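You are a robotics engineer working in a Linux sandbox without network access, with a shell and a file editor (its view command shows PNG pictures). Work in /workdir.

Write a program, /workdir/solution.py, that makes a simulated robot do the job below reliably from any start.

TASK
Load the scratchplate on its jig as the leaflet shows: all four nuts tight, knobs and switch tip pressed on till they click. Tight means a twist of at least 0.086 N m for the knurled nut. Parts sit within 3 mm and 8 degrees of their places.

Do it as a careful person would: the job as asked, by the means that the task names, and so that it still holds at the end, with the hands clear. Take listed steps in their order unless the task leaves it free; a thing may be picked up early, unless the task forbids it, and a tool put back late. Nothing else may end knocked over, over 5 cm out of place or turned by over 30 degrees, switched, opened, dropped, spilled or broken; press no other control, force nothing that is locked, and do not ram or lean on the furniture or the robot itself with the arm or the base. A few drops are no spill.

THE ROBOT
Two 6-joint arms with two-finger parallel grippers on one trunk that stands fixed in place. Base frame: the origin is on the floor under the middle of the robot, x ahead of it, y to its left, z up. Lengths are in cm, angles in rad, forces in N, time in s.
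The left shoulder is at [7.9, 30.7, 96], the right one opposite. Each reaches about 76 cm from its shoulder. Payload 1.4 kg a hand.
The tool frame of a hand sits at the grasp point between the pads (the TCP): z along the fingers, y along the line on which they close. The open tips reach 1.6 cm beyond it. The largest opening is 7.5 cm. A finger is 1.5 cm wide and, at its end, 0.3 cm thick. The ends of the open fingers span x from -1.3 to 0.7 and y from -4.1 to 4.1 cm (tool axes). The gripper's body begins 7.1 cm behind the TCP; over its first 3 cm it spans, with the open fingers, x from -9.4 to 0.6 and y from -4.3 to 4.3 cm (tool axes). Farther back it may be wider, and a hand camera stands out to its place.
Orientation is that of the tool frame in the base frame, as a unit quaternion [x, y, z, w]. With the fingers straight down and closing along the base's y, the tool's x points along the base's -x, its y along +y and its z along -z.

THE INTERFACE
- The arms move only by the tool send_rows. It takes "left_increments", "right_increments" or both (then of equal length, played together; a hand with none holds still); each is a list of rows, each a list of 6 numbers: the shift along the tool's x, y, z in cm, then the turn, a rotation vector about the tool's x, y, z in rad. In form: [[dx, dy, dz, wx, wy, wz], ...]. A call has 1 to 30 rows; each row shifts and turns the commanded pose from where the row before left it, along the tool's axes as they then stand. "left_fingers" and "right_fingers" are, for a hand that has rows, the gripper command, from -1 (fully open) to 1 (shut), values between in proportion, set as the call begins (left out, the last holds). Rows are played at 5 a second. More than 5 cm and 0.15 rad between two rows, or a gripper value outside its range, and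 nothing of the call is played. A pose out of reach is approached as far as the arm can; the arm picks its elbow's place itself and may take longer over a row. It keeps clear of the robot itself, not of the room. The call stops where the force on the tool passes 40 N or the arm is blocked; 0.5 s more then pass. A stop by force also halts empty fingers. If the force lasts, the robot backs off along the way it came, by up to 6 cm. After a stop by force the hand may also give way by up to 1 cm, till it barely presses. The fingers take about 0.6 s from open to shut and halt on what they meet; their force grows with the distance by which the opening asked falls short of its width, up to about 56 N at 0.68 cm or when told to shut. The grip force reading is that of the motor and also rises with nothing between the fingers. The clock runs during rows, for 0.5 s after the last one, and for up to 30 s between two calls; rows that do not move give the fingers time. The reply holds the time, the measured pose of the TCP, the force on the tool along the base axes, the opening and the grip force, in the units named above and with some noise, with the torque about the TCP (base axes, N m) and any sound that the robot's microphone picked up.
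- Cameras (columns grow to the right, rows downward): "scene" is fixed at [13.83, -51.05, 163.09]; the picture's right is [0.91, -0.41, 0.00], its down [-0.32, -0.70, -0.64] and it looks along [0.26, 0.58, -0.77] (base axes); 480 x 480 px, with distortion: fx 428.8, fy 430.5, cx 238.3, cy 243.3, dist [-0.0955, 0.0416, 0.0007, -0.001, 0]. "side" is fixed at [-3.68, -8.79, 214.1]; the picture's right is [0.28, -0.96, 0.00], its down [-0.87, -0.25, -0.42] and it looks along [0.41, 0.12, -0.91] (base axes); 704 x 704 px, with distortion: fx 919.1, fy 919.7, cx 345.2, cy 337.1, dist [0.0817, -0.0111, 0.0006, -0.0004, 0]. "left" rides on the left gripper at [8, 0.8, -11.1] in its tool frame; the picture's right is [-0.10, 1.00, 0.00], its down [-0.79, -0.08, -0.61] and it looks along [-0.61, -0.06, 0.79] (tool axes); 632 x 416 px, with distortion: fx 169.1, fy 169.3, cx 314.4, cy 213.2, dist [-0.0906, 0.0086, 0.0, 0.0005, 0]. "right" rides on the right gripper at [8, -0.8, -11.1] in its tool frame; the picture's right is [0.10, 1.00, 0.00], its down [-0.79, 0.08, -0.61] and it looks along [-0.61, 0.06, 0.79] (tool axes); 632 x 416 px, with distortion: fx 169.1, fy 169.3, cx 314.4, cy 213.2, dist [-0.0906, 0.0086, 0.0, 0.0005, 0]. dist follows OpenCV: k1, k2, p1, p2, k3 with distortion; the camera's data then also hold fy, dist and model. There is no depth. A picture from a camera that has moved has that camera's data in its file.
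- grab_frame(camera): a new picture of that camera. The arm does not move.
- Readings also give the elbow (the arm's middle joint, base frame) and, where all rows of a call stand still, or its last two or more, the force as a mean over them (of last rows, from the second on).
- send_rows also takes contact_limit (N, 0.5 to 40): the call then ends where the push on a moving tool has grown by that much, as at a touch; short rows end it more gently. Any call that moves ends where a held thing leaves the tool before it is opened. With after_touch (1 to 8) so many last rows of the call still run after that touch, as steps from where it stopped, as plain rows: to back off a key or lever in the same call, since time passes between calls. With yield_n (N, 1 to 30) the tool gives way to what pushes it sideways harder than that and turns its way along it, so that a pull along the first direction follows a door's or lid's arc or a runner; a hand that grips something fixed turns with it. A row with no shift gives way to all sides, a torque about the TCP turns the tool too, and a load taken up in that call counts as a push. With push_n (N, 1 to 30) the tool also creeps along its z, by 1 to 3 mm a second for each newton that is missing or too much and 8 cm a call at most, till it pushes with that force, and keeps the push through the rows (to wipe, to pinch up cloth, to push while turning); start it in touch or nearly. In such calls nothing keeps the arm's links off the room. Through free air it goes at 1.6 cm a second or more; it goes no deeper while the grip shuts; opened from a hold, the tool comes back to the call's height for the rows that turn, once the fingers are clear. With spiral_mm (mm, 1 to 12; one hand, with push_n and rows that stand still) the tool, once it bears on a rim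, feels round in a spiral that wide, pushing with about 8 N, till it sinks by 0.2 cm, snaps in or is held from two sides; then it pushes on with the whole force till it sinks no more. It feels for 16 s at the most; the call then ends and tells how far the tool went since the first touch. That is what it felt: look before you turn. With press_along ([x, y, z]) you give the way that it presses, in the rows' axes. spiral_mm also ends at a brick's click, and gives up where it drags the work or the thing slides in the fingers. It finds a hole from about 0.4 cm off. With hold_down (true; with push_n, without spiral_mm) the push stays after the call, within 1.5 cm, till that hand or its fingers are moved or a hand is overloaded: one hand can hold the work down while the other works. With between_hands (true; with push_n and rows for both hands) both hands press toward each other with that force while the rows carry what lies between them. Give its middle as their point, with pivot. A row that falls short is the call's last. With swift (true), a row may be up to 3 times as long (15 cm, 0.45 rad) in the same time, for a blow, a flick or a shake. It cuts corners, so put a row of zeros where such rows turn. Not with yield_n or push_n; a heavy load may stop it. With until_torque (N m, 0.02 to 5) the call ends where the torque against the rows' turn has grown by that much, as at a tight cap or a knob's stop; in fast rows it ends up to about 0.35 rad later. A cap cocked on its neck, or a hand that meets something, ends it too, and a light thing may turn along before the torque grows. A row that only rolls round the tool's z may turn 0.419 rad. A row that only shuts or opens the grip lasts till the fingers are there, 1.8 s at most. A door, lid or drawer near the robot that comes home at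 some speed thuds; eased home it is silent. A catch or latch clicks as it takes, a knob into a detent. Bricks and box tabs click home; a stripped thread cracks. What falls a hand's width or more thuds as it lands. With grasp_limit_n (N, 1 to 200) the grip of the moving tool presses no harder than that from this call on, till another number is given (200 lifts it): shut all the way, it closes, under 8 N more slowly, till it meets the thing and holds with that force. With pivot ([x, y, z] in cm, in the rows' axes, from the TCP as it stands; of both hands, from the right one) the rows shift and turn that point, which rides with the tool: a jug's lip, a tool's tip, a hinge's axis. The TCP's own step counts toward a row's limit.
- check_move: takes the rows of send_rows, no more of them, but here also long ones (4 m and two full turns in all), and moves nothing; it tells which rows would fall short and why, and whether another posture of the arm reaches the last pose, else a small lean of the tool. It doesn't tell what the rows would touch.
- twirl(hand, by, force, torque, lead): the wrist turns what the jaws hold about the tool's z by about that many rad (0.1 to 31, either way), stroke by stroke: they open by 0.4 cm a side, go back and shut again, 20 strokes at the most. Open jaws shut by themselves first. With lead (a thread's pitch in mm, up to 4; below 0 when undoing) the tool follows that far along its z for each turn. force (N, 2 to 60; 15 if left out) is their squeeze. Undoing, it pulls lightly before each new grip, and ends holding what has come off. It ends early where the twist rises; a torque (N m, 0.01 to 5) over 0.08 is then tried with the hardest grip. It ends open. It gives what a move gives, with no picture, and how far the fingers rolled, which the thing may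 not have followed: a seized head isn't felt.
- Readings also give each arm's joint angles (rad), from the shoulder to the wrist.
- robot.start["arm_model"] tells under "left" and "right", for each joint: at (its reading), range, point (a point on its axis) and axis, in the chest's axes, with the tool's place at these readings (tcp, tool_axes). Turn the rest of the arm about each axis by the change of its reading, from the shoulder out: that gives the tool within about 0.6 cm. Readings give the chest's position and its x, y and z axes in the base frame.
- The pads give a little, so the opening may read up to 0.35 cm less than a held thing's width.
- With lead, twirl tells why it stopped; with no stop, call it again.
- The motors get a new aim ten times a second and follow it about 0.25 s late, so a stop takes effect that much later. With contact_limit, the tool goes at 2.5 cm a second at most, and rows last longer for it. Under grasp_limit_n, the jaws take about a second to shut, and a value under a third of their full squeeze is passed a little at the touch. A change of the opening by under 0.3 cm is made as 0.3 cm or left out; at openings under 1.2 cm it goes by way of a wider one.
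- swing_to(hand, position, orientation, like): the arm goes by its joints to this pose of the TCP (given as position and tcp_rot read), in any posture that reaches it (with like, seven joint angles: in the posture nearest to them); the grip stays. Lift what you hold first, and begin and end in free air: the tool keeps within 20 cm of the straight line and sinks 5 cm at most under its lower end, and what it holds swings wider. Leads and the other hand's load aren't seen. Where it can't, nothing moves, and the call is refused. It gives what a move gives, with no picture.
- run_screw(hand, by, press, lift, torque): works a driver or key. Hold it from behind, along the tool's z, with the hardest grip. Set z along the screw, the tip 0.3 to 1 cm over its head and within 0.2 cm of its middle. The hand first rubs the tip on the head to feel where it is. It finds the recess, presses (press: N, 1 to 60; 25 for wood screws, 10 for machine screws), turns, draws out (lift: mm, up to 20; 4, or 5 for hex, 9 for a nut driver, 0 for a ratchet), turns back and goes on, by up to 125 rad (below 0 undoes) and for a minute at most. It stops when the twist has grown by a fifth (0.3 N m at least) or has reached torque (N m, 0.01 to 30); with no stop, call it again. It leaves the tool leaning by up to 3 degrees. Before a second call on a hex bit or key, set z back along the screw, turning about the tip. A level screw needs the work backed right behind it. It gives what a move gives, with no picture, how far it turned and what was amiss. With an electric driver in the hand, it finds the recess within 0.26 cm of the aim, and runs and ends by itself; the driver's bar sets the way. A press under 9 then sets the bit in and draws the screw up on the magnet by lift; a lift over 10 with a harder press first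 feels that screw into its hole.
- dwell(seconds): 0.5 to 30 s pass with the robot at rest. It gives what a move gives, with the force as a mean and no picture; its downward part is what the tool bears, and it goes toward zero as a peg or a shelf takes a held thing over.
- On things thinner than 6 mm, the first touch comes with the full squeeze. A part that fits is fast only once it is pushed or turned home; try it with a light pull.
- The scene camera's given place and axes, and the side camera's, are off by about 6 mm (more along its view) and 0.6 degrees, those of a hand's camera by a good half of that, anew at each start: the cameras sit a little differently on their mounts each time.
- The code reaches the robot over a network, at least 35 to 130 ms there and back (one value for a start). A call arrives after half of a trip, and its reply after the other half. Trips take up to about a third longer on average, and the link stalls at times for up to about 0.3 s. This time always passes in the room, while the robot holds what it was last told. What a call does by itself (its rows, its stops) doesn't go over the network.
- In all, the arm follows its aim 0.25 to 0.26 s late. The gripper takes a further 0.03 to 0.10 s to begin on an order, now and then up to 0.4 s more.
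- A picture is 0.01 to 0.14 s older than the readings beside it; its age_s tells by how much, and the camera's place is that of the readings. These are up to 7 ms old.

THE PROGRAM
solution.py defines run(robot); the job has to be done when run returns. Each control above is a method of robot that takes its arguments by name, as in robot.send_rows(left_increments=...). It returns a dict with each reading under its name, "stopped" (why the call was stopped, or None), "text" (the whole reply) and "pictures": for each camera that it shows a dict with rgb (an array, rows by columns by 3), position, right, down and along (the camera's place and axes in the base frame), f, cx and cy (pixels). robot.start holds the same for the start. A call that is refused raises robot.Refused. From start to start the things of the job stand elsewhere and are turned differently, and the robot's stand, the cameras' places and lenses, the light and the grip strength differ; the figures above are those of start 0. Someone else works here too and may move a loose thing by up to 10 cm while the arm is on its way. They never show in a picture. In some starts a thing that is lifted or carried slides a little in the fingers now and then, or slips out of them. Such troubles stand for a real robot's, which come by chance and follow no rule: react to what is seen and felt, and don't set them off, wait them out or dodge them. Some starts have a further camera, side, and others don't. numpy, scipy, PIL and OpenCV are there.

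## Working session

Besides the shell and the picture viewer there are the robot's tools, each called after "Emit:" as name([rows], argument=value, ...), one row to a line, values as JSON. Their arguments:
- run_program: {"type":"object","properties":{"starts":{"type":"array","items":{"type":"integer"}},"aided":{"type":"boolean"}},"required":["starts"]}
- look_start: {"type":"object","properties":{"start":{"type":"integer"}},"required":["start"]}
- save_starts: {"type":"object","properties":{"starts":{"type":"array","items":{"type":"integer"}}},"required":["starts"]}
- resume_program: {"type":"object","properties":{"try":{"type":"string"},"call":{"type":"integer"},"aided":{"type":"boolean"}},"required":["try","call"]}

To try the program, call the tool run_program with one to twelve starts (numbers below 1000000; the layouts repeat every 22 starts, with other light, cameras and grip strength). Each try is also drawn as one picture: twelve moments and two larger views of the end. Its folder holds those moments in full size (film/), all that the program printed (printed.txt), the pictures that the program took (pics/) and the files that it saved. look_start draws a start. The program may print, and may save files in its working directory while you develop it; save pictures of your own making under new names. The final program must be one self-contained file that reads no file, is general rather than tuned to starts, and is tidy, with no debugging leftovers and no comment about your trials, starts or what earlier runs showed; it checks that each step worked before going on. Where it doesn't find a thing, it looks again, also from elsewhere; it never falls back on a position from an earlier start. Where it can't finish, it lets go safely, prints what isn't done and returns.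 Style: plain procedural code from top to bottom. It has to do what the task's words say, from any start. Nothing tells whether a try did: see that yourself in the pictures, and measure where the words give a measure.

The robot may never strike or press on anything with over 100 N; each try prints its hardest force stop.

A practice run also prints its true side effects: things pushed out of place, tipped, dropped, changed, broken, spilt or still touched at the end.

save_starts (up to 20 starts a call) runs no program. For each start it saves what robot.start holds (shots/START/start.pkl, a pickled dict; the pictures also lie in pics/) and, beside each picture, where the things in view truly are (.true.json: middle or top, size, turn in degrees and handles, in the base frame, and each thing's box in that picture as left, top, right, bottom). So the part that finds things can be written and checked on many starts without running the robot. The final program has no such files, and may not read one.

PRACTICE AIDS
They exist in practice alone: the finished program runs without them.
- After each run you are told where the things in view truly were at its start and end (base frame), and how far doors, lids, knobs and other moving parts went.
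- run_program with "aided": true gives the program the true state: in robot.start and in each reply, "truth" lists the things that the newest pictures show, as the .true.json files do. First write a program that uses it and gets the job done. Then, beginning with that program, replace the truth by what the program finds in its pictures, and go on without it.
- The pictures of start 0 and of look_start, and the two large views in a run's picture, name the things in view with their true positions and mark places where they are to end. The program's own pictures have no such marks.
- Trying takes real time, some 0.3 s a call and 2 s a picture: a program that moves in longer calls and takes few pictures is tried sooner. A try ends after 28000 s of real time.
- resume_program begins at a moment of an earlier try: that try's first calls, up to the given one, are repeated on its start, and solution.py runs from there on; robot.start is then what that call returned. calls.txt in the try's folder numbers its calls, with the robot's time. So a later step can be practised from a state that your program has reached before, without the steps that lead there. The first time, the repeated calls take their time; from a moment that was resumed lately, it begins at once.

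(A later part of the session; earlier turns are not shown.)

```bash
cd /workdir; cat src/c_parts.py
```

```text
# ------------------------------------------------------------------- parts

def prism(outline, bottom, top, sharp=False):
    """An upright convex solid: its bounding planes and points along its edges."""
    rim = edge_points(outline, 0.0, 0.3)
    sides = np.roll(outline, -1, 0) - outline
    normals = np.c_[sides[:, 1], -sides[:, 0]] / np.linalg.norm(sides, axis=1, keepdims=True)
    planes = np.vstack([np.c_[normals, np.zeros(len(normals)), -(normals * outline).sum(1)],
                        [[0, 0, 1, -top], [0, 0, -1, bottom]]])
    return dict(outline=outline, bottom=bottom, top=top, rim=rim, planes=planes, sharp=sharp)


def stadium(length, width):
    return oblong(length, width, width / 2, count=6)


def rod(diameter, bottom, top):
    return prism(disc(diameter, count=max(12, int(diameter * 11))), bottom, top)


def box(length, width, bottom, top, middle=(0, 0)):
    return prism(oblong(length, width, 0, middle), bottom, top, True)


SHAPES = {
    "pickup": [prism(stadium(8.36, 2.42), 0, 0.12), prism(stadium(6.47, 1.26), 0.12, 1.7),
               prism(stadium(6.6, 1.39), 1.7, 1.85)],
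    "cap": [prism(stadium(6.98, 1.84), 0, 1.82)],
    "switch": [box(1.53, 1.76, 0, 2.53), rod(0.87, 2.53, 3.32), rod(0.38, 3.32, 4.93)],
    "pot": [rod(2.38, 0, 1.3), box(0.9, 1.58, 0, 1.1, (-1.44, 0)), rod(0.86, 1.3, 2.23), rod(0.59, 2.23, 3.63),
            *(box(0.38, 0.26, 0.25, 1.11, (-1.71, y)) for y in (-0.5, 0, 0.5))],
    "jack": [box(2.35, 1.85, 0, 2.18), rod(0.91, 2.18, 3.07)],
    "nut": [rod(1.52, 0, 0.38), rod(0.98, 0.37, 0.38)],
    "knob": [rod(1.9, 0, 1.43)],
    "tip": [rod(0.84, 0, 1.55)],
    "strip": [box(19.3, 2.8, 0, 0.3)],
    "peg": [rod(1.2, 0, 2.0)],
}


PLATE_OUTLINE = np.array([
    (6.95, 11.4), (6.4, 11.52), (5.7, 11.45), (5.25, 11.22), (4.45, 10.6), (2.95, 10.2), (1.75, 10.13), (-1.2, 10.13),
    (-2.3, 10.28), (-3.65, 10.68), (-4.5, 11.22), (-5.5, 12.12), (-6.2, 12.48), (-6.7, 12.56), (-7.35, 12.44),
    (-7.76, 12.2), (-8.03, 11.8), (-8.13, 11.2), (-7.72, 8.9), (-7.52, 6.5), (-7.52, -5.05), (-7.33, -7.0),
    (-6.9, -8.85), (-6.55, -9.9), (-5.85, -10.9), (-4.95, -11.58), (-4.0, -11.92), (-3.3, -11.98), (-2.2, -11.82),
    (-1.63, -11.52), (-1.2, -10.9), (-0.48, -8.45), (0.08, -7.24), (0.55, -6.9), (1.45, -6.58), (2.05, -6.48),
    (7.0, -6.37), (7.5, -6.18), (7.88, -5.77), (8.13, -4.5), (8.12, -0.7), (7.78, 9.45), (7.6, 10.75), (7.35, 11.12)])
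PLATE_HOLES = [stadium(7.1, 1.92) + slot for slot in SLOTS] + [disc(1.0, stud, 12) for stud in STUDS]
PLATE_THICKNESS = 0.2
SHAPES["plate"] = np.vstack([edge_points(PLATE_OUTLINE, PLATE_THICKNESS * 0.75, 0.6)]
                            + [edge_points(hole, PLATE_THICKNESS * 0.75, 0.35, -1) for hole in PLATE_HOLES])


PLATE_BODIES = [prism(piece[ConvexHull(piece).vertices], 0, PLATE_THICKNESS)
                for piece in (PLATE_OUTLINE[PLATE_OUTLINE[:, 1] > -7.3], PLATE_OUTLINE[19:33])]
JIG_BODY = prism(JIG_OUTLINE, 0, JIG_TOP)


def moved_planes(planes, pose):
    return planes @ inv(pose)


def hull_planes(points):
    return np.unique(ConvexHull(points).equations.round(5), axis=0)


def behind(points, eye, planes, margin=0.03):
    """Which points a convex solid hides from the eye."""
    start, end = points @ planes[:, :3].T + planes[:, 3] + margin, planes[:, :3] @ eye + planes[:, 3] + margin
    share = start / np.where(abs(start - end) < 1e-9, 1e-9, start - end)
    enter = np.where(start > 0, np.where(end > 0, 2, share), 0).max(1)
    leave = np.where((start <= 0) & (end > 0), share, 1).min(1)
    return enter < leave


def seen_edges(shape, eye):
    """Points, tangents and outward normals of a shape's edges that show from an eye, in its frame."""
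    rows = []
    for solid in shape:
        rim = solid["rim"]
        facing = ((eye - rim[:, 0]) * rim[:, 2]).sum(1) > 0
        for height, way in ((solid["top"], 1), (solid["bottom"], -1)):
            edge = rim[facing | (way * (eye[2] - height) > 0)].copy()
            edge[:, 0, 2] = height
            rows.append(edge)
        front = solid["planes"][:-2] @ np.append(eye, 1) > 0
        count = max(1, int((solid["top"] - solid["bottom"]) / 0.25))
        heights = solid["bottom"] + (np.arange(count) + 1) / (count + 1) * (solid["top"] - solid["bottom"])
        for k in np.flatnonzero((front != np.roll(front, 1)) | (front & solid["sharp"])):
            outward = solid["planes"][k, :3] + solid["planes"][:-2][k - 1, :3]
            rows.append([[[*solid["outline"][k], z], [0, 0, 1], outward] for z in heights])
    rows = np.vstack(rows)
    for solid in shape if len(shape) > 1 else ():
        rows = rows[~behind(rows[:, 0], eye, solid["planes"])]
    return rows


def hand_solids(view):
    """The hand's own solids in a view, as planes in the bench frame."""
    tool = view["pose"] @ inv(view["mount"])
    blocks = [on_finger(block, side, view["opening"]) for block in FINGER_BLOCKS for side in (1, -1)]
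    return [moved_planes(hull_planes(block), tool) for block in blocks + BODY_BLOCKS]


def shown_edges(view, shape, pose, others=()):
    """Edges of a shape at a bench pose that neither the hand nor other solids hide in a view."""
    eye = view["pose"][:3, 3]
    rows = shape if isinstance(shape, np.ndarray) else seen_edges(shape, apply(inv(pose), eye))
    points = apply(pose, rows[:, 0])
    if "solids" not in view:
        view["solids"] = hand_solids(view)
    keep = in_frame(view, pixels(view, points)) & (apply(inv(view["pose"]), points)[:, 2] > 1)
    for planes in view["solids"]:
        keep &= ~behind(points, eye, planes, -0.1)
    for planes in others:
        keep &= ~behind(points, eye, planes)
    return rows[keep]


def contrast(view):
    """The picture with its dark tones spread, and the local direction of its edges."""
    if "tones" not in view:
        view["tones"] = 110 * np.log(view["soft"] + 25)
        across, down = (cv2.Sobel(view["tones"], -1, *order) / 8 for order in ((1, 0), (0, 1)))
        grain = np.dstack([(across ** 2 - down ** 2).mean(2), 2 * (across * down).mean(2), (across ** 2 + down ** 2).mean(2)])
        grain = cv2.GaussianBlur(grain, (0, 0), 0.6)
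        view["grain"] = grain[..., :2] / (grain[..., 2:] + 16)
    return view["tones"], view["grain"]


def edge_agreement(view, spots, normals):
    """From -1 to 1 for each spot: how well an edge of the picture runs across the normal there."""
    grain = sample(contrast(view)[1], spots, cv2.INTER_LINEAR)
    return grain[..., 0] * (normals[:, 0] ** 2 - normals[:, 1] ** 2) + grain[..., 1] * 2 * normals[:, 0] * normals[:, 1]


def search_pose(views, shape, poses, others=()):
    """The best of many poses, all near the middle one, by the edges in the views."""
    middle, total, count = poses[len(poses) // 2], np.zeros(len(poses)), 0
    for view in views:
        rows = shown_edges(view, shape, middle, others)
        if len(rows) > 5:
            into = inv(view["pose"]) @ poses
            normals = edge_normals(view, into[len(poses) // 2], *rows.transpose(1, 0, 2))[1]
            spots = project(view, np.einsum("kij,nj->kni", into[:, :3, :3], rows[:, 0]) + into[:, None, :3, 3])
            total += edge_agreement(view, spots, normals).sum(1)
            count += len(rows)
    return poses[np.argmax(total)], total.max() / (count + 10)


def nearest_edges(view, spots, normals, span):
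    """The strongest change of colour along each normal: how far off it is, and its strength."""
    steps = np.arange(-span - 1, span + 1.01, 0.5)
    along = normals[:, ::-1] * [1, -1]
    line = spots[:, None] + steps[None, :, None] * normals[:, None]
    profile = sum(sample(contrast(view)[0], line + k * along[:, None]) for k in (-0.7, 0.7)) / 2
    change, steps = profile[:, 2:] - profile[:, :-2], steps[1:-1]
    strength = np.sqrt((change ** 2).mean(2))
    peaks = (strength[:, 1:-1] >= strength[:, :-2]) & (strength[:, 1:-1] >= strength[:, 2:])
    best = 1 + np.argmax(peaks * np.minimum(strength[:, 1:-1], 25) * np.exp(-(steps[1:-1] / span) ** 2), 1)
    before, peak, after = (strength[np.arange(len(best)), best + k] for k in (-1, 0, 1))
    offset = steps[best] + 0.5 * np.clip(0.5 * (before - after) / np.minimum(before - 2 * peak + after, -1e-6), -1, 1)
    rise = change[np.arange(len(best)), best].mean(1)
    return offset + PART_BLEED * np.tanh(rise / 20), np.where(peaks.any(1), peak, 0)


PART_BLEED = 0.33


def fit_pose(views, shape, pose, spread, others=(), frame=None, spans=(2.5, 2, 1.5, 1.5)):
    """Refine a shape's pose by its edges. spread: how far it may be off, along and about the frame's axes."""
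    frame = pose if frame is None else frame
    spread, offset = np.maximum(spread, 1e-4), np.zeros(6)

    def placed(six):
        return frame @ to_pose(six) @ inv(frame) @ pose

    for span in spans:
        found = []
        for view in views:
            rows = shown_edges(view, shape, placed(offset), others)
            if len(rows) > 5:
                spots, normals = edge_normals(view, inv(view["pose"]) @ placed(offset), *rows.transpose(1, 0, 2))
                away, strength = nearest_edges(view, spots, normals, span)
                found.append((view, rows[:, 0], spots + away[:, None] * normals, normals, strength))
        if not found:
            return pose, 0.0
        trust = np.concatenate([np.clip((strength - 2.5) / 8, 0, 1) for *_, strength in found])

        def misses(six):
            return np.concatenate([((pixels(view, apply(placed(six), points)) - seen) * normals).sum(1)
                                   for view, points, seen, normals, _ in found])

        for _ in range(2):
            miss, slope = jacobian(misses, offset)
            weight = 2 * trust / (1 + (miss / (span / 3.5)) ** 2)
            offset = offset - np.linalg.solve(slope.T @ (weight[:, None] * slope) + np.diag(spread ** -2),
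                                              slope.T @ (weight * miss) + offset / spread ** 2)
    return placed(offset), float((trust * (abs(miss) < 0.6)).sum() / (len(miss) + 5))


# ------------------------------------------------------------ finding them

def tints(view):
    """Lightness, redness and blueness of each pixel, as logarithms, against the green bench top."""
    if "tints" not in view:
        logs = np.log(view["soft"] + 6)
        values = np.dstack([logs.mean(2), logs[..., 0] - logs[..., 1], logs[..., 2] - logs[..., 1]])
        green = values[(view["hidden"] == 0) & (values[..., 1] + values[..., 2] < -0.2) & (values[..., 1] < -0.02)]
        view["tints"] = values - (np.median(green, 0) if len(green) > 500 else np.array([4.6, -0.15, -0.23])).astype(np.float32)
    return view["tints"]


COLOURS = {
    "green": ((0.0, 0.0, 0.0), (0.6, 0.06, 0.06)),
    "cream": ((0.65, 0.24, 0.02), (0.25, 0.06, 0.07)),
    "black": ((-0.9, 0.22, 0.12), (0.5, 0.07, 0.10)),
    "steel": ((0.3, 0.22, 0.08), (0.45, 0.06, 0.09)),
    "brass": ((-0.1, 0.43, -0.55), (0.5, 0.10, 0.25)),
    "shell": ((-0.4, 0.85, -0.28), (0.5, 0.22, 0.25)),
    "coil": ((-1.0, 0.72, -0.55), (0.5, 0.25, 0.35)),
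    "wood": ((0.25, 0.40, -0.25), (0.45, 0.06, 0.09)),
    "amber": ((0.0, 0.66, -0.75), (0.5, 0.14, 0.3)),
}


def likeness(values, colours):
    """From 0 to 1: how much tints look like the nearest of some colours."""
    return np.max([np.exp(-0.3 * (((values - COLOURS[name][0]) / COLOURS[name][1]) ** 2).sum(-1))
                   for name in colours.split()], 0)


# What shows of each kind: colours, height, filled outline, holes in it, weight.
PATCHES = {
    "plate": [("shell", 1.4, PLATE_OUTLINE, PLATE_HOLES, 1.0)],
    "cap": [("cream", 1.8, stadium(7.0, 1.8), [], 1.0)],
    "pickup": [("black coil", 0.3, stadium(8.3, 2.3), [], 0.9), ("steel", 1.9, stadium(6.0, 0.6), [], 0.6)],
    "jack": [("black", 1.9, oblong(2.35, 1.85), [], 0.8), ("steel", 2.8, disc(0.9), [], 0.6)],
    "pot": [("steel", 1.3, disc(2.3), [], 0.8), ("brass", 3.1, disc(0.6), [], 0.5),
            ("brass coil", 1.1, oblong(0.7, 1.5, 0, (-1.55, 0)), [], 0.5)],
    "knob": [("black", 1.3, disc(1.9), [], 1.3)],
    "strip": [("wood brass", 0.3, oblong(19.3, 2.8), [], 1.3)],
    "nut": [("brass", 1.75, disc(1.5), [disc(0.8)], 1.3)],
    "switch": [("steel", 2.55, oblong(1.55, 1.75), [], 0.9), ("steel", 3.2, disc(0.8), [], 0.5)],
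    "tip": [("amber", 0.4, oblong(1.5, 0.7), [], 1.3)],
}
COUNTS = {"plate": 1, "cap": 3, "pickup": 3, "jack": 1, "pot": 2, "knob": 2, "strip": 1, "nut": 4, "switch": 1, "tip": 1}
PERIODS = {"plate": 2 * np.pi, "pot": 2 * np.pi, "tip": 2 * np.pi, "knob": 0.0, "nut": 0.0}
ROUND = ("knob", "nut", "tip")
REST_HEIGHTS = {"plate": 1.2, "nut": 1.32, "tip": 0.42}
CELL = 0.2
LYING = turn(1, np.pi / 2) @ shift(0, 0, -0.78)


def resting(kind, x, y, yaw):
    """Pose of a loose part as it lies about on the bench."""
    return flat(x, y, yaw, REST_HEIGHTS.get(kind, 0.0)) @ (LYING if kind == "tip" else np.eye(4))


def colour_layer(views, colours, height, xs, ys):
    """For a level grid: how much its points look like some colours, in the mean over the views."""
    grid = np.stack([*np.meshgrid(xs, ys, indexing="ij"), np.full((len(xs), len(ys)), height)], -1).astype(np.float32)
    total, weights = 0.0, 2e-5
    for view in views:
        points = apply(inv(view["pose"]), grid)
        spots = project(view, points)
        distance = np.linalg.norm(points, axis=-1)
        valid = (points[..., 2] > 1) & in_frame(view, spots, 2) & (sample(view["hidden"], spots, cv2.INTER_NEAREST) == 0)
        weight = valid * (view["pose"][2, 3] - height) / distance ** 3
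        if colours not in view:
            view[colours] = likeness(tints(view), colours).astype(np.float32)
        total, weights = total + weight * sample(view[colours], spots, cv2.INTER_LINEAR), weights + weight
    return (total / weights).astype(np.float32)


def stencil(outline, holes, yaw):
    """Weights that sum the inside of an outline and subtract a band round it."""
    half = int(np.linalg.norm(outline, axis=1).max() / CELL) + 5
    fine = np.zeros((8 * half + 4,) * 2, np.uint8)
    for shape, value in [(outline, 255)] + [(hole, 0) for hole in holes]:
        spots = (shape @ turn(2, yaw)[:2, :2].T / CELL + half) * 4 + 1.5
        cv2.fillPoly(fine, [np.round(spots[:, ::-1] * 16).astype(np.int32)], value, shift=4)
    band = cv2.dilate(fine, cv2.getStructuringElement(cv2.MORPH_ELLIPSE, (29, 29))) - cv2.dilate(fine, np.ones((5, 5)))
    inside, band = (cv2.resize(mask.astype(np.float32), None, fx=0.25, fy=0.25, interpolation=cv2.INTER_AREA)
                    for mask in (fine, band))
    return inside / inside.sum() - band / band.sum()


def candidates(views, kind, region, count):
    """The places in a region (x from, x to, y from, y to) whose colours look most like a kind."""
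    large = kind in ("plate", "strip")
    margin = 14 if large else 5
    xs, ys = (np.arange(low - margin, high + margin, CELL) for low, high in (region[:2], region[2:]))
    layers = [colour_layer(views, colours, height, xs, ys) for colours, height, *_ in PATCHES[kind]]
    yaws = np.arange(0, PERIODS.get(kind, np.pi) + 1e-3, rad(3 if large else 10))
    best, best_yaw = np.full(layers[0].shape, -9.0), np.zeros(layers[0].shape)
    for yaw in yaws:
        scores = sum(weight * cv2.filter2D(layer, -1, stencil(outline, holes, yaw))
                     for layer, (_, _, outline, holes, weight) in zip(layers, PATCHES[kind]))
        best_yaw[scores > best] = yaw
        best = np.maximum(best, scores)
    edge = int(margin / CELL)
    best[:edge], best[-edge:], best[:, :edge], best[:, -edge:] = -9, -9, -9, -9
    found = []
    for _ in range(count):
        i, j = np.unravel_index(np.argmax(best), best.shape)
        found.append((float(best[i, j]), xs[i], ys[j], best_yaw[i, j]))
        best[max(0, i - 7):i + 8, max(0, j - 7):j + 8] = -9
    return found


def corners(solid):
    return np.vstack([np.c_[solid["outline"], np.full(len(solid["outline"]), z)] for z in (solid["bottom"], solid["top"])])


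def bodies(kind):
    return PLATE_BODIES if kind == "plate" else SHAPES[kind]


def points_of(kind, pose):
    return apply(pose, np.vstack([corners(solid) for solid in bodies(kind)]))


def grounded(kind, pose, height=0.0):
    """The pose moved up or down till its lowest point is at a height."""
    return shift(0, 0, height - points_of(kind, pose)[:, 2].min()) @ pose


def upright(part):
    return part["pose"][2, 2] > 0.8


def solids(parts, but=None):
    """The parts' convex solids as planes in the bench frame."""
    return [moved_planes(solid["planes"], part["pose"]) for part in parts if part is not but
            for solid in bodies(part["kind"])]


def carry(hand, tool):
    """Move the held part along with the tool."""
    part = state[hand]["held"]
    if part:
        part["pose"] = tool @ part["grip"]


def nearest_views(views, pose, count):
    """The views that show a place best."""
    def worth(view):
        point = apply(inv(view["pose"]), pose[:3, 3] + [0, 0, 1])
        spot = project(view, point)[None]
        clear = point[2] > 1 and in_frame(view, spot, 10)[0] and not sample(view["hidden"], spot, cv2.INTER_NEAREST)[0]
        return clear * view["pose"][2, 3] / norm(point) ** 3
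    return [view for view in sorted(views, key=worth, reverse=True)[:count] if worth(view) > 0]


def nudges(pose, reach_by, count, yaws=(0.0,)):
    """Poses on a level grid round one, turned about the upright; the given one is in the middle."""
    steps = np.linspace(-reach_by, reach_by, count)
    x, y, yaw = (grid.ravel() for grid in np.meshgrid(steps, steps, yaws, indexing="ij"))
    return flat(pose[0, 3] + x, pose[1, 3] + y, yaw) @ shift(-pose[0, 3], -pose[1, 3]) @ pose


def colour_match(views, kind, pose):
    """From 0 to 1: how well the views show a kind's colours at a pose."""
    base = pose @ inv(resting(kind, 0, 0, 0))
    matches, weights = [], []
    for colours, height, outline, holes, weight in PATCHES[kind]:
        middle = outline.mean(0)
        inner = middle + (edge_points(outline, height, 0.4)[:, 0, :2] - middle) * (0.85 if holes else 0.6)
        points = apply(base, np.c_[inner, np.full(len(inner), height)])
        values = []
        for view in views:
            spots = pixels(view, points)
            clear = in_frame(view, spots) & (sample(view["hidden"], spots, cv2.INTER_NEAREST) == 0)
            values += list(likeness(sample(tints(view), spots, cv2.INTER_LINEAR), colours)[clear])
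        matches.append(np.mean(values) if values else 0.0)
        weights.append(weight)
    return float(np.average(matches, weights=weights))


LEVEL = np.array([0.2, 0.2, 0.0, 0.0, 0.0, 0.06])


def amber_blot(view, point):
    """The tip's blot near a point: the eye, the ray to its middle, and its long axis. None if there is none."""
    eye = view["pose"][:3, 3]
    across = np.linalg.svd((point - eye)[None])[2][1:]
    grid = np.stack(np.meshgrid(*[np.arange(-2.6, 2.6, 0.05)] * 2), -1)
    _, redness, blueness = np.moveaxis(sample(tints(view), pixels(view, point + grid @ across), cv2.INTER_LINEAR), -1, 0)
    count, labels = cv2.connectedComponents(((redness > 0.36) & (blueness < -0.42)).astype(np.uint8))
    blots = [blot for blot in (grid[labels == k] for k in range(1, count)) if 220 < len(blot) < 950]
    if not blots:
        return None
    blot = min(blots, key=lambda blot: norm(blot.mean(0)))
    ray, (spreads, axes) = point + blot.mean(0) @ across - eye, np.linalg.eigh(np.cov(blot.T))
    return eye, ray / norm(ray), axes[:, 1] @ across * (1 - spreads[0] / spreads[1])


def fit_tip(views, pose):
    """The tip's pose near a guess, standing or lying, and how far its blots are from that in the worst view."""
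    middle = apply(pose, (0, 0, 0.78))
    blots = [amber_blot(view, middle) for view in views]
    if any(blot is None for blot in blots):
        return pose, np.inf
    eyes, rays, axes = (np.array(column) for column in zip(*blots))
    across, normals = np.eye(3) - rays[:, :, None] * rays[:, None], np.cross(rays, axes)
    way = np.linalg.eigh(normals[:, :2].T @ normals[:, :2])[1][:, 0]
    way = way * np.copysign(1, way @ pose[:2, 2])
    fits = []
    for height, stance in ((0.78, turn(1, np.pi * (pose[2, 2] < -0.8)) @ shift(0, 0, -0.78)), (0.42, LYING)):
        z = support(middle) + height
        x, y = np.linalg.solve(across.sum(0)[:2, :2], np.einsum("nij,nj->i", across, eyes - [0, 0, z])[:2])
        found = flat(x, y, np.arctan2(way[1], way[0]), z) @ stance
        misses = np.linalg.norm(np.einsum("nij,nj->ni", across, eyes - [x, y, z]), axis=1)
        fits.append((found, float(np.hypot(misses, 0.7 * normals @ found[:3, 2]).max())))
    return min(fits, key=lambda fit: fit[1])


def end_darkness(view, pose):
    """How much darker than its side the tip's end toward the camera is, and which end that is (1 is the top)."""
    end = np.sign(apply(inv(pose), view["pose"][:3, 3])[2] - 0.78)
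    face = [(x, y, 0.78 + 0.72 * end) for x in (-0.1, 0, 0.1) for y in (-0.1, 0, 0.1)]
    side = [(-0.3, y, z) for y in (-0.1, 0.1) for z in (0.5, 0.8, 1.1)]
    face, side = (sample(view["soft"], pixels(view, apply(pose, points)))[:, 0].mean() + 6 for points in (face, side))
    return float(np.log(side / face)), end


def pin_down(views, kind, pose, reach_by=0.4, others=(), any_yaw=False):
    """Best pose of a resting part near a guess, and how well its edges and its colours fit."""
    period = PERIODS.get(kind, np.pi)
    yaws = np.linspace(-0.12, 0.12, 7) * (0.4 if kind in ("plate", "strip") else 1) if period else (0.0,)
    about = shift(pose[:3, 3])
    fits = []
    for yaw in np.arange(0, period - 0.01, np.pi if kind == "tip" else np.pi / 12) if any_yaw and period else (0.0,):
        guess = about @ turn(2, yaw) @ inv(about) @ pose
        found, edges = search_pose(views, SHAPES[kind], nudges(guess, reach_by, 2 * int(reach_by / 0.1) + 1, yaws), others)
        fits.append((edges + 0.6 * colour_match(views, kind, found), edges, found))
    _, edges, found = max(fits, key=lambda fit: fit[0])
    if kind == "pot":
        found, edges = max((search_pose(views, SHAPES[kind], nudges(found @ turn(2, yaw), 0.12, 5), others)
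                            for yaw in np.linspace(-0.28, 0.28, 15)), key=lambda fit: fit[1])
    found, _ = fit_pose(views, SHAPES[kind], found, LEVEL * [1, 1, 1, 1, 1, period > 0], others, shift(found[:3, 3]))
    return found, edges, colour_match(views, kind, found)


def fit_plate(views, pose, pivot):
    """The plate's pose near a guess, from which it may have slid and tipped about a frame, and how well its edges fit."""
    shape, others = SHAPES["plate"], solids([part for part in state["parts"] if part["kind"] != "plate"])

    def refined(guess):
        for spans in ((4, 3), (2, 1.5, 1.5)):
            guess, fit = fit_pose(views, shape, guess, np.array([0.3, 0.3, 0.4, 0.05, 0.05, 0.03]), others, None, spans)
        return guess, fit

    best = refined(pose)
    if best[1] < 0.55:
        x, y, z = (grid.ravel() for grid in np.meshgrid(np.linspace(-1.4, 1.4, 15), (-0.2, 0, 0.2), np.linspace(-1.4, 1.4, 15)))
        guesses = [search_pose(views, shape, pivot @ shift(x, y, z) @ turn(1, pitch) @ turn(0, roll) @ inv(pivot) @ pose, others)
                   for pitch in np.linspace(-0.54, 0.54, 37) for roll in ((-0.05, 0, 0.05) if abs(pitch) < 0.25 else (0,))]
        fits = [refined(guess) for guess, _ in sorted(guesses, key=lambda guess: -guess[1])[:6]]
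        best = max(fits + [best], key=lambda fit: fit[1])
    return best


def overlap(kind, pose, part):
    """Whether a kind at a pose would stand where another part is."""
    points = apply(inv(part["pose"]) @ pose, [corners(solid).mean(0) for solid in bodies(kind)])
    return any((points @ solid["planes"][:-2, :3].T + solid["planes"][:-2, 3]).max(1).min() < 0.3
               for solid in bodies(part["kind"]))


def along_strip(views, strip):
    """The places on the strip whose edges look most like a nut."""
    found = []
    for x in np.arange(-9.0, 9.1, 0.6):
        guess = resting("nut", *apply(strip["pose"], [x, 0, 0])[:2], 0.0)
        pose, edges = search_pose(nearest_views(views, guess, 5), SHAPES["nut"], nudges(guess, 0.3, 7))
        found.append((edges, pose[0, 3], pose[1, 3], 0.0))
    return sorted(found, reverse=True)


def identify(views, kind, known, region):
    """Likely loose parts of a kind that are not among the known ones, with their scores, the best first."""
    strips = [part for part in known if part["kind"] == "strip"]
    if kind == "nut":
        guesses = sum((along_strip(views, strip) for strip in strips), [])
        known = [part for part in known if part["kind"] != "strip"]
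    else:
        guesses = candidates(views, kind, region, COUNTS[kind] + 5)
    found = []
    for score, x, y, yaw in guesses:
        pose = resting(kind, x, y, yaw)
        if score > 0.15 and not any(overlap(kind, pose, part) for part in known + [one for _, one in found]):
            near = nearest_views(views, pose, 5)
            pose, edges, match = pin_down(near, kind, pose, 0.4, [JIG_BODY["planes"]], kind in ("pot", "jack", "switch", "tip"))
            found.append((score + edges + match, dict(kind=kind, pose=pose, placed=False, views=[], marks=(score, edges, match))))
    return sorted(found, key=lambda one: -one[0])
```

```bash
cd /workdir; cat src/d_plan.py
```

```text
# ---------------------------------------------------------------- the room

POSTS = [(6.8, 10.4), (7.0, -5.6), (-6.2, 10.4)]
POST_TOP = 3.6
MAP_CELL = 0.1
MAP_X, MAP_Y = np.arange(-45, 30, MAP_CELL), np.arange(-70, 40, MAP_CELL)
MARGINS = (0.1, 0.25, 0.5)
BEAM = np.array([[-6, -39, 84], [16, 39, 89]])


def cells(points):
    return (np.clip((points[..., 0] - MAP_X[0]) / MAP_CELL + 0.5, 0, len(MAP_X) - 1).astype(int),
            np.clip((points[..., 1] - MAP_Y[0]) / MAP_CELL + 0.5, 0, len(MAP_Y) - 1).astype(int))


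def round_kernel(radius):
    return cv2.getStructuringElement(cv2.MORPH_ELLIPSE, (2 * int(round(radius / MAP_CELL)) + 1,) * 2)


def paint(parts):
    """A map of the heights of the jig and of some parts."""
    blocks = [(JIG_TOP, JIG_OUTLINE)] + [(POST_TOP, disc(1.2, post)) for post in POSTS]
    for part in parts:
        for solid in bodies(part["kind"]):
            points = apply(part["pose"], corners(solid))
            blocks.append((points[:, 2].max(), points[:, :2]))
    heights = np.zeros((len(MAP_X), len(MAP_Y)), np.float32)
    for height, outline in sorted(blocks, key=lambda block: block[0]):
        spots = np.round((outline - [MAP_X[0], MAP_Y[0]])[:, ::-1] / MAP_CELL * 16).astype(np.int32)
        cv2.fillConvexPoly(heights, cv2.convexHull(spots), float(height), shift=4)
    return heights


def support(point):
    """The height of the level top under a point."""
    return float(paint([part for part in state["parts"] if part["kind"] in ("plate", "strip")])[cells(np.asarray(point))])


def map_room(views):
    """Find the bare bench top, the wall at its side, and what else stands on it."""
    layers = [colour_layer([view], "green", 0.0, MAP_X[::4], MAP_Y[::4]) for view in views]
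    green = cv2.resize(np.sort(layers, 0)[-2], (len(MAP_Y), len(MAP_X))) > 0.45
    near = (MAP_X > -22) & (MAP_X < 5)
    state["wall"] = MAP_Y[green[near].mean(0) > 0.4].max(initial=14.0) + 0.3
    front = MAP_X[green[:, (MAP_Y > -40) & (MAP_Y < 14)].mean(1) > 0.5].min(initial=-10.0)
    known = cv2.dilate(paint(state["parts"]), round_kernel(1.5)) + cv2.dilate(paint([]), round_kernel(4.0)) > 0
    other = (~green & ~known & (MAP_X > front + 1.5)[:, None] & (MAP_Y < state["wall"] - 1.5)).astype(np.uint8)
    thin, bulky = (cv2.morphologyEx(other, cv2.MORPH_OPEN, round_kernel(radius)) for radius in (0.4, 1.5))
    state["stand"] = paint([part for part in state["parts"] if part["kind"] == "plate"]) > paint([])
    state["ground"] = np.minimum(2.5 * MAP_CELL * cv2.distanceTransform(bulky, cv2.DIST_L2, 3)
                                 + np.float32(0.7) * thin, 14)
    state["ground"][:, MAP_Y > state["wall"]] = 99
    loose = [part for part in state["parts"] if part["kind"] not in ("plate", "strip")]
    state["bare"] = green | (cv2.dilate(paint(loose) - paint([]), round_kernel(1.0)) > 0) & (state["ground"] == 0)


def height_maps(but=None):
    """Heights of everything but one part, widened by each of the margins."""
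    heights = np.maximum(state["ground"], paint([part for part in state["parts"] if part is not but]))
    return [cv2.dilate(heights, round_kernel(margin)) for margin in MARGINS]


def finger_probes(levels, spacing):
    rows = []
    for z in levels:
        back, thick = (np.interp(-z, (-1.6, 1.16, 4.84, 7), values)
                       for values in ((-0.5, -2.9, -6.3, -7.5), (0.28, 0.76, 2.3, 2.6)))
        rows += [(0.63, 0, z), (0.63, thick / 2, z), (back, 0, z)]
        rows += [(0.63 + share * (back - 0.63), thick + share * (0.28 - thick), z)
                 for share in np.linspace(0, 1, int((0.63 - back) / spacing) + 2)]
    return np.array(rows)


TIP_PROBES = finger_probes((1.6, 1.3, 1.0, 0.6, 0.2, -0.3, -0.8, -1.4), 0.3)
ROOT_PROBES = finger_probes(np.arange(-2.0, -7.0, -0.8), 0.9)
BODY_PROBES = np.array([(x, y, z) for x in np.linspace(0.7, -9.4, 7) for y in np.linspace(-4.6, 4.6, 7) for z in (-7, -10.2)]
                       + [(x, y, z) for x, z in ((3, -10.5), (5, -10.8), (7, -11.2), (9.0, -10.3), (10.5, -12.2)) for y in (-2.1, 0, 2.1)])


def clearance(poses, opening, maps, extra=np.zeros((0, 3))):
    """How many of the margins the hand, and extra points in its frame, keep at each pose."""
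    def clear(points, layers, gap):
        spots = np.einsum("kij,nj->kni", poses[:, :3, :3], points) + poses[:, None, :3, 3]
        index = cells(spots)
        return sum((spots[..., 2] > layer[index] + gap).all(1).astype(int) for layer in layers)

    tips, roots = (np.vstack([on_finger(probes, side, opening) for side in (1, -1)]) for probes in (TIP_PROBES, ROOT_PROBES))
    return (clear(np.vstack([tips, extra]), maps, 0.02) * clear(roots, maps[2:], 0.2)
            * clear(BODY_PROBES, maps[2:], 0.4))


def arm_room(hand, poses):
    """The arm's slack at bench poses; negative also where it would meet the wall or the robot."""
    reads = read_pose(hand, poses)
    azimuth, _, _, _, _, _ = np.moveaxis(joints := inverse(hand, reads)[0], -1, 0)
    link = shift(apply(reads, WRIST)) @ turn(2, azimuth) @ turn(1, joints[:, 1:4].sum(1) - np.pi)
    balls = [(apply(link, point), radius) for point, radius in (((0, 0, 0), 3.8), ((4.5, 0, 0), 4.0), ((0, 0, 7.4), 4.5))]
    balls += [(apply(reads, (8, 0, -11.1)), 2.6)] + [(apply(reads, (x, y, -8.5)), 2.0) for x in (0, -8.5) for y in (-4, 4)]
    room, bench = slack(hand, reads), inv(state["bench"] @ to_pose(state[hand]["errors"][:6]))
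    for middle, radius in balls:
        to_beam = np.linalg.norm(middle - np.clip(middle, *BEAM), axis=1) - radius - 1.0
        to_wall = state["wall"] - apply(bench, middle)[:, 1] - radius
        room = np.minimum(room, 0.15 * np.minimum(to_beam, to_wall + 0.5))
    return room


def raised(pose, by):
    return shift(0, 0, by) @ pose


def merit(hand, poses, opening, maps):
    """How good tool poses are to come down to; minus infinity where they are not possible."""
    scores = np.full(len(poses), -np.inf)
    room = arm_room(hand, poses)
    good = np.flatnonzero(room > 0.08)
    if len(good):
        room = np.minimum(room[good], arm_room(hand, raised(poses[good], 6)) + 0.05)
        margins = clearance(poses[good], opening, maps) * (room > 0.08)
        scores[good] = np.array([-np.inf, -2.0, -0.7, 0.0])[margins] + 5 * (np.minimum(room, 0.4) - 0.4)
    return scores


# ------------------------------------------------------------------ travel

PARKING = {"left": (28, 30, 95), "right": (28, -38, 95)}


def outward(hand, point):
    """The heading from an arm's shoulder to a bench point."""
    way = np.asarray(point)[:2] - apply(inv(state["bench"]), [6, 30 * SIDE[hand], 96])[:2]
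    return np.arctan2(way[1], way[0])


def easiest(hand, corner, heading=None):
    """The pose at a place that the arm takes most easily."""
    leans = np.arange(-0.5, 0.9, 0.1)
    poses = hand_pose(corner, outward(hand, corner) if heading is None else heading, leans)
    return poses[np.argmax(np.minimum(arm_room(hand, poses), 0.45) - 0.1 * abs(leans - 0.15))]


def held_probes(hand):
    part = state[hand]["held"]
    if part is None:
        return np.zeros((0, 3))
    return apply(part["grip"], np.vstack([edge_points(solid["outline"], height, 0.5)[:, 0] for solid in bodies(part["kind"])
                                          for height in (solid["bottom"], solid["top"])]))


def by_joints(hand, start, end):
    """Bench poses between two, with all joints turning evenly."""
    first, last = inverse(hand, read_pose(hand, np.array([start, end])))[0]
    count = int(max(norm(corner_of(end) - corner_of(start)) / 2.6, norm(last - first) / 0.12)) + 2
    return list(true_pose(hand, forward(hand, np.linspace(first, last, count + 1)[1:-1])))


def crossings(hand, up, over):
    """Ways from one pose to another, as lists of poses between them, the plainest first."""
    yield []
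    yield by_joints(hand, up, over)
    middle = (corner_of(up) + corner_of(over)) / 2
    for nearer, higher in ((0, 0), (0, 4), (8, 4), (16, 8)):
        via = easiest(hand, middle + apply(turn(2, outward(hand, middle)), (-nearer, 0, higher)))
        yield by_joints(hand, up, via) + [via] + by_joints(hand, via, over)


def travel(hand, goal, opening=None, settled=True):
    """Go straight up, across at a safe height and straight down to a pose."""
    arm = state[hand]
    start, maps, extra = arm["aim"], height_maps(arm["held"]), held_probes(hand)
    a, b = corner_of(start), corner_of(goal)
    width = max(reading(hand, "gripper_width"), opening or 0)
    floor = min(0.03, arm_room(hand, np.array([start, goal])).min() - 0.03)
    for below, margins in ((0.7, 3), (0.3, 1)):
        for height in (0, 4, 5.5, 7, 8.5, 10, 12, 15, 19):
            up, over = raised(start, max(0, height - a[2])), raised(goal, max(0, height - b[2]))
            ends = np.array([up, over])
            if arm_room(hand, ends).min() < floor or clearance(raised(ends, -below), width, maps, extra).min() < margins:
                continue
            for via in crossings(hand, up, over):
                corners_on_way = [up] + via + [over]
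                path = np.array(sum((between(p, q, 0.7) for p, q in zip(corners_on_way, corners_on_way[1:])), []))
                if arm_room(hand, path).min() > floor and clearance(raised(path, -below), width, maps, extra).min() >= margins:
                    poses = [up, up] * int(height > a[2]) + via + [over] + [over, goal] * int(height > b[2])
                    arm["parked"] = False
                    if settle(hand, *poses, within=0.15, opening=opening) if settled else move(hand, *poses, opening=opening):
                        return
                    raise Blocked("the arm was stopped on its way")
    raise Blocked("there is no free way")


def park(hand):
    """Put an arm up and out of the other one's way."""
    if not state[hand]["parked"]:
        goal = true_pose(hand, hand_pose(PARKING[hand], 0, 0))
        halfway = (corner_of(state[hand]["aim"]) + corner_of(goal)) / 2
        if corner_of(state[hand]["aim"])[2] < 14:
            travel(hand, easiest(hand, [*halfway[:2], 15.0]), settled=False)
        move(hand, goal, step=4)
        state[hand]["parked"] = True


# ------------------------------------------------------------------- grips

PAD = np.array([(0.62, 0, 1.6), (-0.49, 0, 1.57), (-1.3, 0, 0.64), (-1.3, 0, -1.16), (0.64, 0, -1.16)])
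ALONG, ACROSS, ANY_WAY = (0, np.pi), (-np.pi / 2, np.pi / 2), np.arange(24) * np.pi / 12

LEANS = (*np.arange(-0.6, 0.65, 0.1), *np.arange(0.7, 1.01, 0.05))
HANDY = (-18, -5)
OFF_MIDDLE = (0, -1.2, 1.2, -2.0, 2.0, -2.6, 2.6)

# Where each kind may be held: the place (x, y), the lowest point of the fingers, the height of the contact,
# the width, the headings, and how much worse it is than the best grip.
GRIPS = {
    "pickup": [(x, 0, 0.65, 1.55, 1.39, ALONG, 0.5 * abs(x)) for x in OFF_MIDDLE] + [(0, 0, 0.65, 1.55, 6.6, ACROSS, 1.5)],
    "cap": [(x, 0, 0.6, 1.3, 1.84, ALONG, 0.5 * abs(x)) for x in OFF_MIDDLE] + [(0, 0, 0.6, 1.3, 6.98, ACROSS, 2.0)],
    "switch": [(0, 0, 1.75, 2.25, 1.76, ALONG, 0), (0, 0, 1.75, 2.25, 1.53, ACROSS, 0), (0, 0, 2.62, 3.0, 0.87, ANY_WAY, 1.2)],
    "jack": [(0, 0, 1.4, 1.9, 1.85, ALONG, 0), (0, 0, 1.4, 1.9, 2.35, ACROSS, 0), (0, 0, 2.28, 2.7, 0.91, ANY_WAY, 1.2)],
    "pot": [(0, 0, 0.55, 1.0, 2.38, np.add.outer(ALONG, (-0.4, -0.2, 0, 0.2, 0.4)).ravel(), 0),
            (0, 0, 1.42, 1.9, 0.86, ANY_WAY, 0.5)],
    "plate": [(0.4, 4.8, -0.3, 0.1, 3.68, (0,), 0.3), (0.4, -0.8, -0.3, 0.1, 3.68, (0,), 0)],
    "nut": [(0, 0, -0.2, 0.2, 1.52, ANY_WAY, 0), (0, 0, 0.04, 0.25, 1.52, ANY_WAY, 0.6)],
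    "knob": [(0, 0, 0.35, 0.8, 1.9, ANY_WAY, 0)],
    "tip": [(0, 0, 0.5, 0.9, 0.84, ANY_WAY, 0)],
}


def pad_pose(lean, floor, contact):
    """Tool pose, heading along x, whose pads end at a floor and have their middle on the z axis at the contact."""
    pose = hand_pose((0, 0, 0), 0, lean)
    outline = apply(pose, PAD)
    pose, outline = raised(pose, floor - outline[:, 2].min()), outline + [0, 0, floor - outline[:, 2].min()]
    crossings = [p[0] + (q[0] - p[0]) * (contact - p[2]) / (q[2] - p[2])
                 for p, q in zip(outline, np.roll(outline, -1, 0)) if (p[2] - contact) * (q[2] - contact) < 0]
    lowest = outline[outline[:, 2] < floor + (contact - floor) / 3, 0].mean()
    return shift(-(0.7 * np.mean(crossings) + 0.3 * lowest), 0, 0) @ pose


def grips(kind, tight):
    """Ways to hold a kind: tool poses in its frame, widths and merits. tight adds poorer ones for narrow places."""
    offsets = [(0, 0)] + [(-0.33, 0), (0.3, 0), (0, 0.35), (-0.33, 0.35)] * tight
    rows = [(flat(x, y, heading) @ shift(forth, 0, up) @ pad_pose(lean, floor, contact), width,
             -worse - 0.8 * abs(lean - 0.15) - 2 * (abs(forth) + up))
            for x, y, floor, contact, width, headings, worse in GRIPS[kind] for forth, up in offsets if up < contact - floor
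            for lean in LEANS for heading in headings]
    return [np.array(column) for column in zip(*rows)]


def merits(hand, poses, openings, maps):
    scores = np.zeros(len(poses))
    for opening in np.unique(openings):
        scores[openings == opening] = merit(hand, poses[openings == opening], min(opening, FULL_OPENING), maps)
    return scores


def approaches(hand, pose, ways, maps, slants=()):
    """For each way to hold a part at a pose: the merit, the tool's pose and its opening when it comes down.

    The hand may also come at one of some slants, rolled and turned; the part then rights itself between the pads."""
    tools, widths = pose @ ways[0], ways[1]
    options = [(0.0, tools, widths + 1.1), (-0.8, tools, widths + 0.6)]
    options += [(np.where(widths < 3, -2.0, -np.inf), tools @ shift(0, aside, 0), widths + 1.2) for aside in (-0.48, 0.48)]
    pads = shift(apply(tools, (0, 0, 1.3))) @ turn(2, np.arctan2(tools[:, 1, 1], tools[:, 0, 1]) - np.pi / 2)
    may_sink = np.clip(corner_of(tools)[:, 2] - pose[2, 3] - 0.05, 0, 0.4)
    for bank, skew in slants:
        for gap, worse in ((1.2, 0.8), (0.8, 2.0)):
            openings = widths + gap + 2 * abs(skew)
            lifts = shift(0, 0, np.maximum(openings / 2 * np.sin(abs(bank)) - may_sink, 0))
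            options.append((np.where(widths < 3, -worse - 3 * abs(bank) - 4 * abs(skew), -np.inf),
                            lifts @ pads @ turn(2, skew) @ turn(0, bank) @ inv(pads) @ tools, openings))
    scores = np.array([bonus + merits(hand, poses, openings, maps) for bonus, poses, openings in options])
    best = np.argmax(scores, 0), np.arange(len(tools))
    poses, openings = (np.array([option[k] for option in options])[best] for k in (1, 2))
    return scores[best], inv(pose) @ poses, openings


def slants_for(kind, tight):
    """The rolls and turns of the hand that a kind puts up with."""
    long = kind in ("pickup", "cap")
    banks = (-0.4, -0.22, 0, 0.22, 0.4) * long or (-0.52, -0.38, -0.22, 0.22, 0.38, 0.52) * (tight and kind not in ("plate", "nut"))
    return [(bank, skew) for bank in banks for skew in ((-0.4, -0.2, 0, 0.2, 0.4) if long and tight else (0,)) if bank or skew]


def twins(kind, pose):
    """The poses in which a kind looks the same."""
    return pose @ turn(2, np.arange(0, 2 * np.pi - 0.01, np.pi / 12 if kind in ROUND else PERIODS.get(kind, np.pi)))


def best_move(hand, start, targets, ways, maps):
    """The best way from some approaches to one of some targets; its merit is minus infinity if there is none."""
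    scores, tools, openings = start
    usable = np.flatnonzero(np.isfinite(scores))
    best = dict(merit=-np.inf)
    for target in targets if len(usable) else ():
        total = (scores + ways[2])[usable] + merits(hand, target @ ways[0][usable], ways[1][usable] + 0.6, maps)
        if total.max() > best["merit"]:
            k = usable[np.argmax(total)]
            best = dict(merit=total.max(), hand=hand, approach=tools[k], opening=min(openings[k], FULL_OPENING),
                        grip=ways[0][k], width=ways[1][k], target=target)
    return best


def free_spots(kind, maps, near):
    """Bare places on the bench where a kind can be set down, spread out and the nearest first."""
    size = max(np.linalg.norm(corners(solid)[:, :2], axis=1).max() for solid in bodies(kind))
    room = cv2.distanceTransform((state["bare"] & (maps[0] == 0)).astype(np.uint8), cv2.DIST_L2, 3) * MAP_CELL
    spots = np.stack(np.meshgrid(MAP_X[::5], MAP_Y[::5], indexing="ij"), -1)[room[::5, ::5] > size + 0.4]
    costs = np.linalg.norm(spots - near, axis=1) - 5 * np.minimum(room[cells(spots)] - size, 2.0)
    chosen = []
    for spot in spots[np.argsort(costs)]:
        if all(norm(spot - other) > 6 for other in chosen) and len(chosen) < 10:
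            chosen.append(spot)
    return chosen


def stops(part, maps):
    """Groups of poses in which a part can be set down on its way, the likeliest group first."""
    kind = part["kind"]
    if kind == "plate":
        x, y = part["pose"][:2, 3]
        ways = [(dx, dy) for dx in np.arange(0, -10, -1.0) for dy in (0, 1, 2)]
        return [[resting(kind, x + dx, y + dy, yaw) for yaw in (0, -0.15, -0.3)]
                for dx, dy in sorted(ways, key=lambda way: way[0] ** 2 + 5 * way[1] ** 2)]
    yaws = (0.0,) if kind in ROUND else np.arange(0, PERIODS.get(kind, np.pi) - 0.01, np.pi / 6)
    return [[flat(*spot, yaw) for yaw in yaws] for spot in free_spots(kind, maps, HANDY)]


def plan_move(part, target, tight=False):
    """The next move that brings a part to a target: straight there, or to a place where it can be taken anew."""
    kind, maps = part["kind"], height_maps(part)
    ways, targets = grips(kind, tight), twins(kind, target)
    starts = {hand: approaches(hand, part["pose"], ways, maps, slants_for(kind, tight)) for hand in SIDE}
    plan = dict(best_move("left", starts["left"], targets, ways, maps), final=True)
    for group in stops(part, maps) if plan["merit"] < -2.5 else ():
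        for stop in group:
            firsts = [best_move(hand, starts[hand], twins(kind, stop), ways, maps) for hand in SIDE]
            first = max(firsts, key=lambda option: option["merit"] - 0.3 * (option.get("hand") == "right"))
            if first["merit"] - 1.0 > plan["merit"]:
                onward = max(best_move("left", approaches("left", stop, ways, maps), targets, ways, maps)["merit"], -9)
                total = min(first["merit"], onward) + 0.3 * max(first["merit"], onward) - 1.0
                if total > plan["merit"]:
                    plan = dict(first, merit=total, final=False, onward=onward)
        if plan.get("onward", -9) > -1.6 and plan["merit"] > -8.0:
            break
    if plan["merit"] < -5 and not tight:
        return plan_move(part, target, True)
    if not np.isfinite(plan["merit"]):
        raise Trouble("no way was found to take the " + kind)
    return plan


def plan_righting(part):
    """The next move for a fallen part: nearly a quarter turn toward upright, or to a place where there is room for that."""
    kind, pose, maps = part["kind"], part["pose"], height_maps(part)
    body = corners(max(bodies(kind), key=lambda solid: ConvexHull(corners(solid)).volume))
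    middle, top = apply(pose, body.mean(0)), pose[:3, 2] if pose[2, 2] > -0.8 else pose[:3, 1]
    lying = grounded(kind, turn(2, -np.arctan2(top[1], top[0])) @ shift(-middle) @ pose)
    standing = grounded(kind, turn(1, -1.3) @ lying, 0.05)
    contact, (length, width, _) = apply(lying, body.mean(0))[2], np.ptp(apply(lying, body), axis=0)
    rows = [(inv(lying) @ flat(x, 0, heading) @ pad_pose(lean, max(0.06, contact - 0.55), contact), size,
             -2 * x - 0.5 * abs(lean - 0.15) - 4 * max(0, -0.45 - lean) - (headings is ACROSS))
            for headings, size, places in ((ALONG, width, (0, 0.2, 0.4)), (ACROSS, length, (0,))) if size < 7
            for x in places for heading in headings for lean in np.arange(-0.65, 0.9, 0.05)]
    ways, yaws = [np.array(column) for column in zip(*rows)], np.arange(12) * np.pi / 6
    turning = [ways[0], ways[1], np.where(ways[1] == width, ways[2], -np.inf)]

    def best(starts, targets, ways):
        return max((best_move(hand, starts[hand], targets, ways, maps) for hand in SIDE),
                   key=lambda option: option["merit"] - 0.7 * (option.get("hand") == "right"))

    spots = free_spots(kind, maps, HANDY)[:6]
    starts = {hand: approaches(hand, pose, ways, maps) for hand in SIDE}
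    plan = best(starts, [flat(*spot, yaw) @ standing for spot in spots for yaw in yaws], turning)
    starts = {hand: approaches(hand, pose, ways, maps, [(0, -0.3), (0, 0.3)]) for hand in SIDE}
    for spot in spots:
        for stop in flat(*spot, yaws) @ lying if plan["merit"] < -3.5 else ():
            first = best(starts, [stop], ways)
            if first["merit"] - 1.5 > plan["merit"]:
                onward = best({hand: approaches(hand, stop, ways, maps) for hand in SIDE}, flat(*spot, yaws) @ standing, turning)
                if min(first["merit"], onward["merit"]) - 1.5 > plan["merit"]:
                    plan = dict(first, merit=min(first["merit"], onward["merit"]) - 1.5)
    if not np.isfinite(plan["merit"]):
        raise Trouble("no way was found to stand the %s up" % kind)
    return dict(plan, final=False)
```

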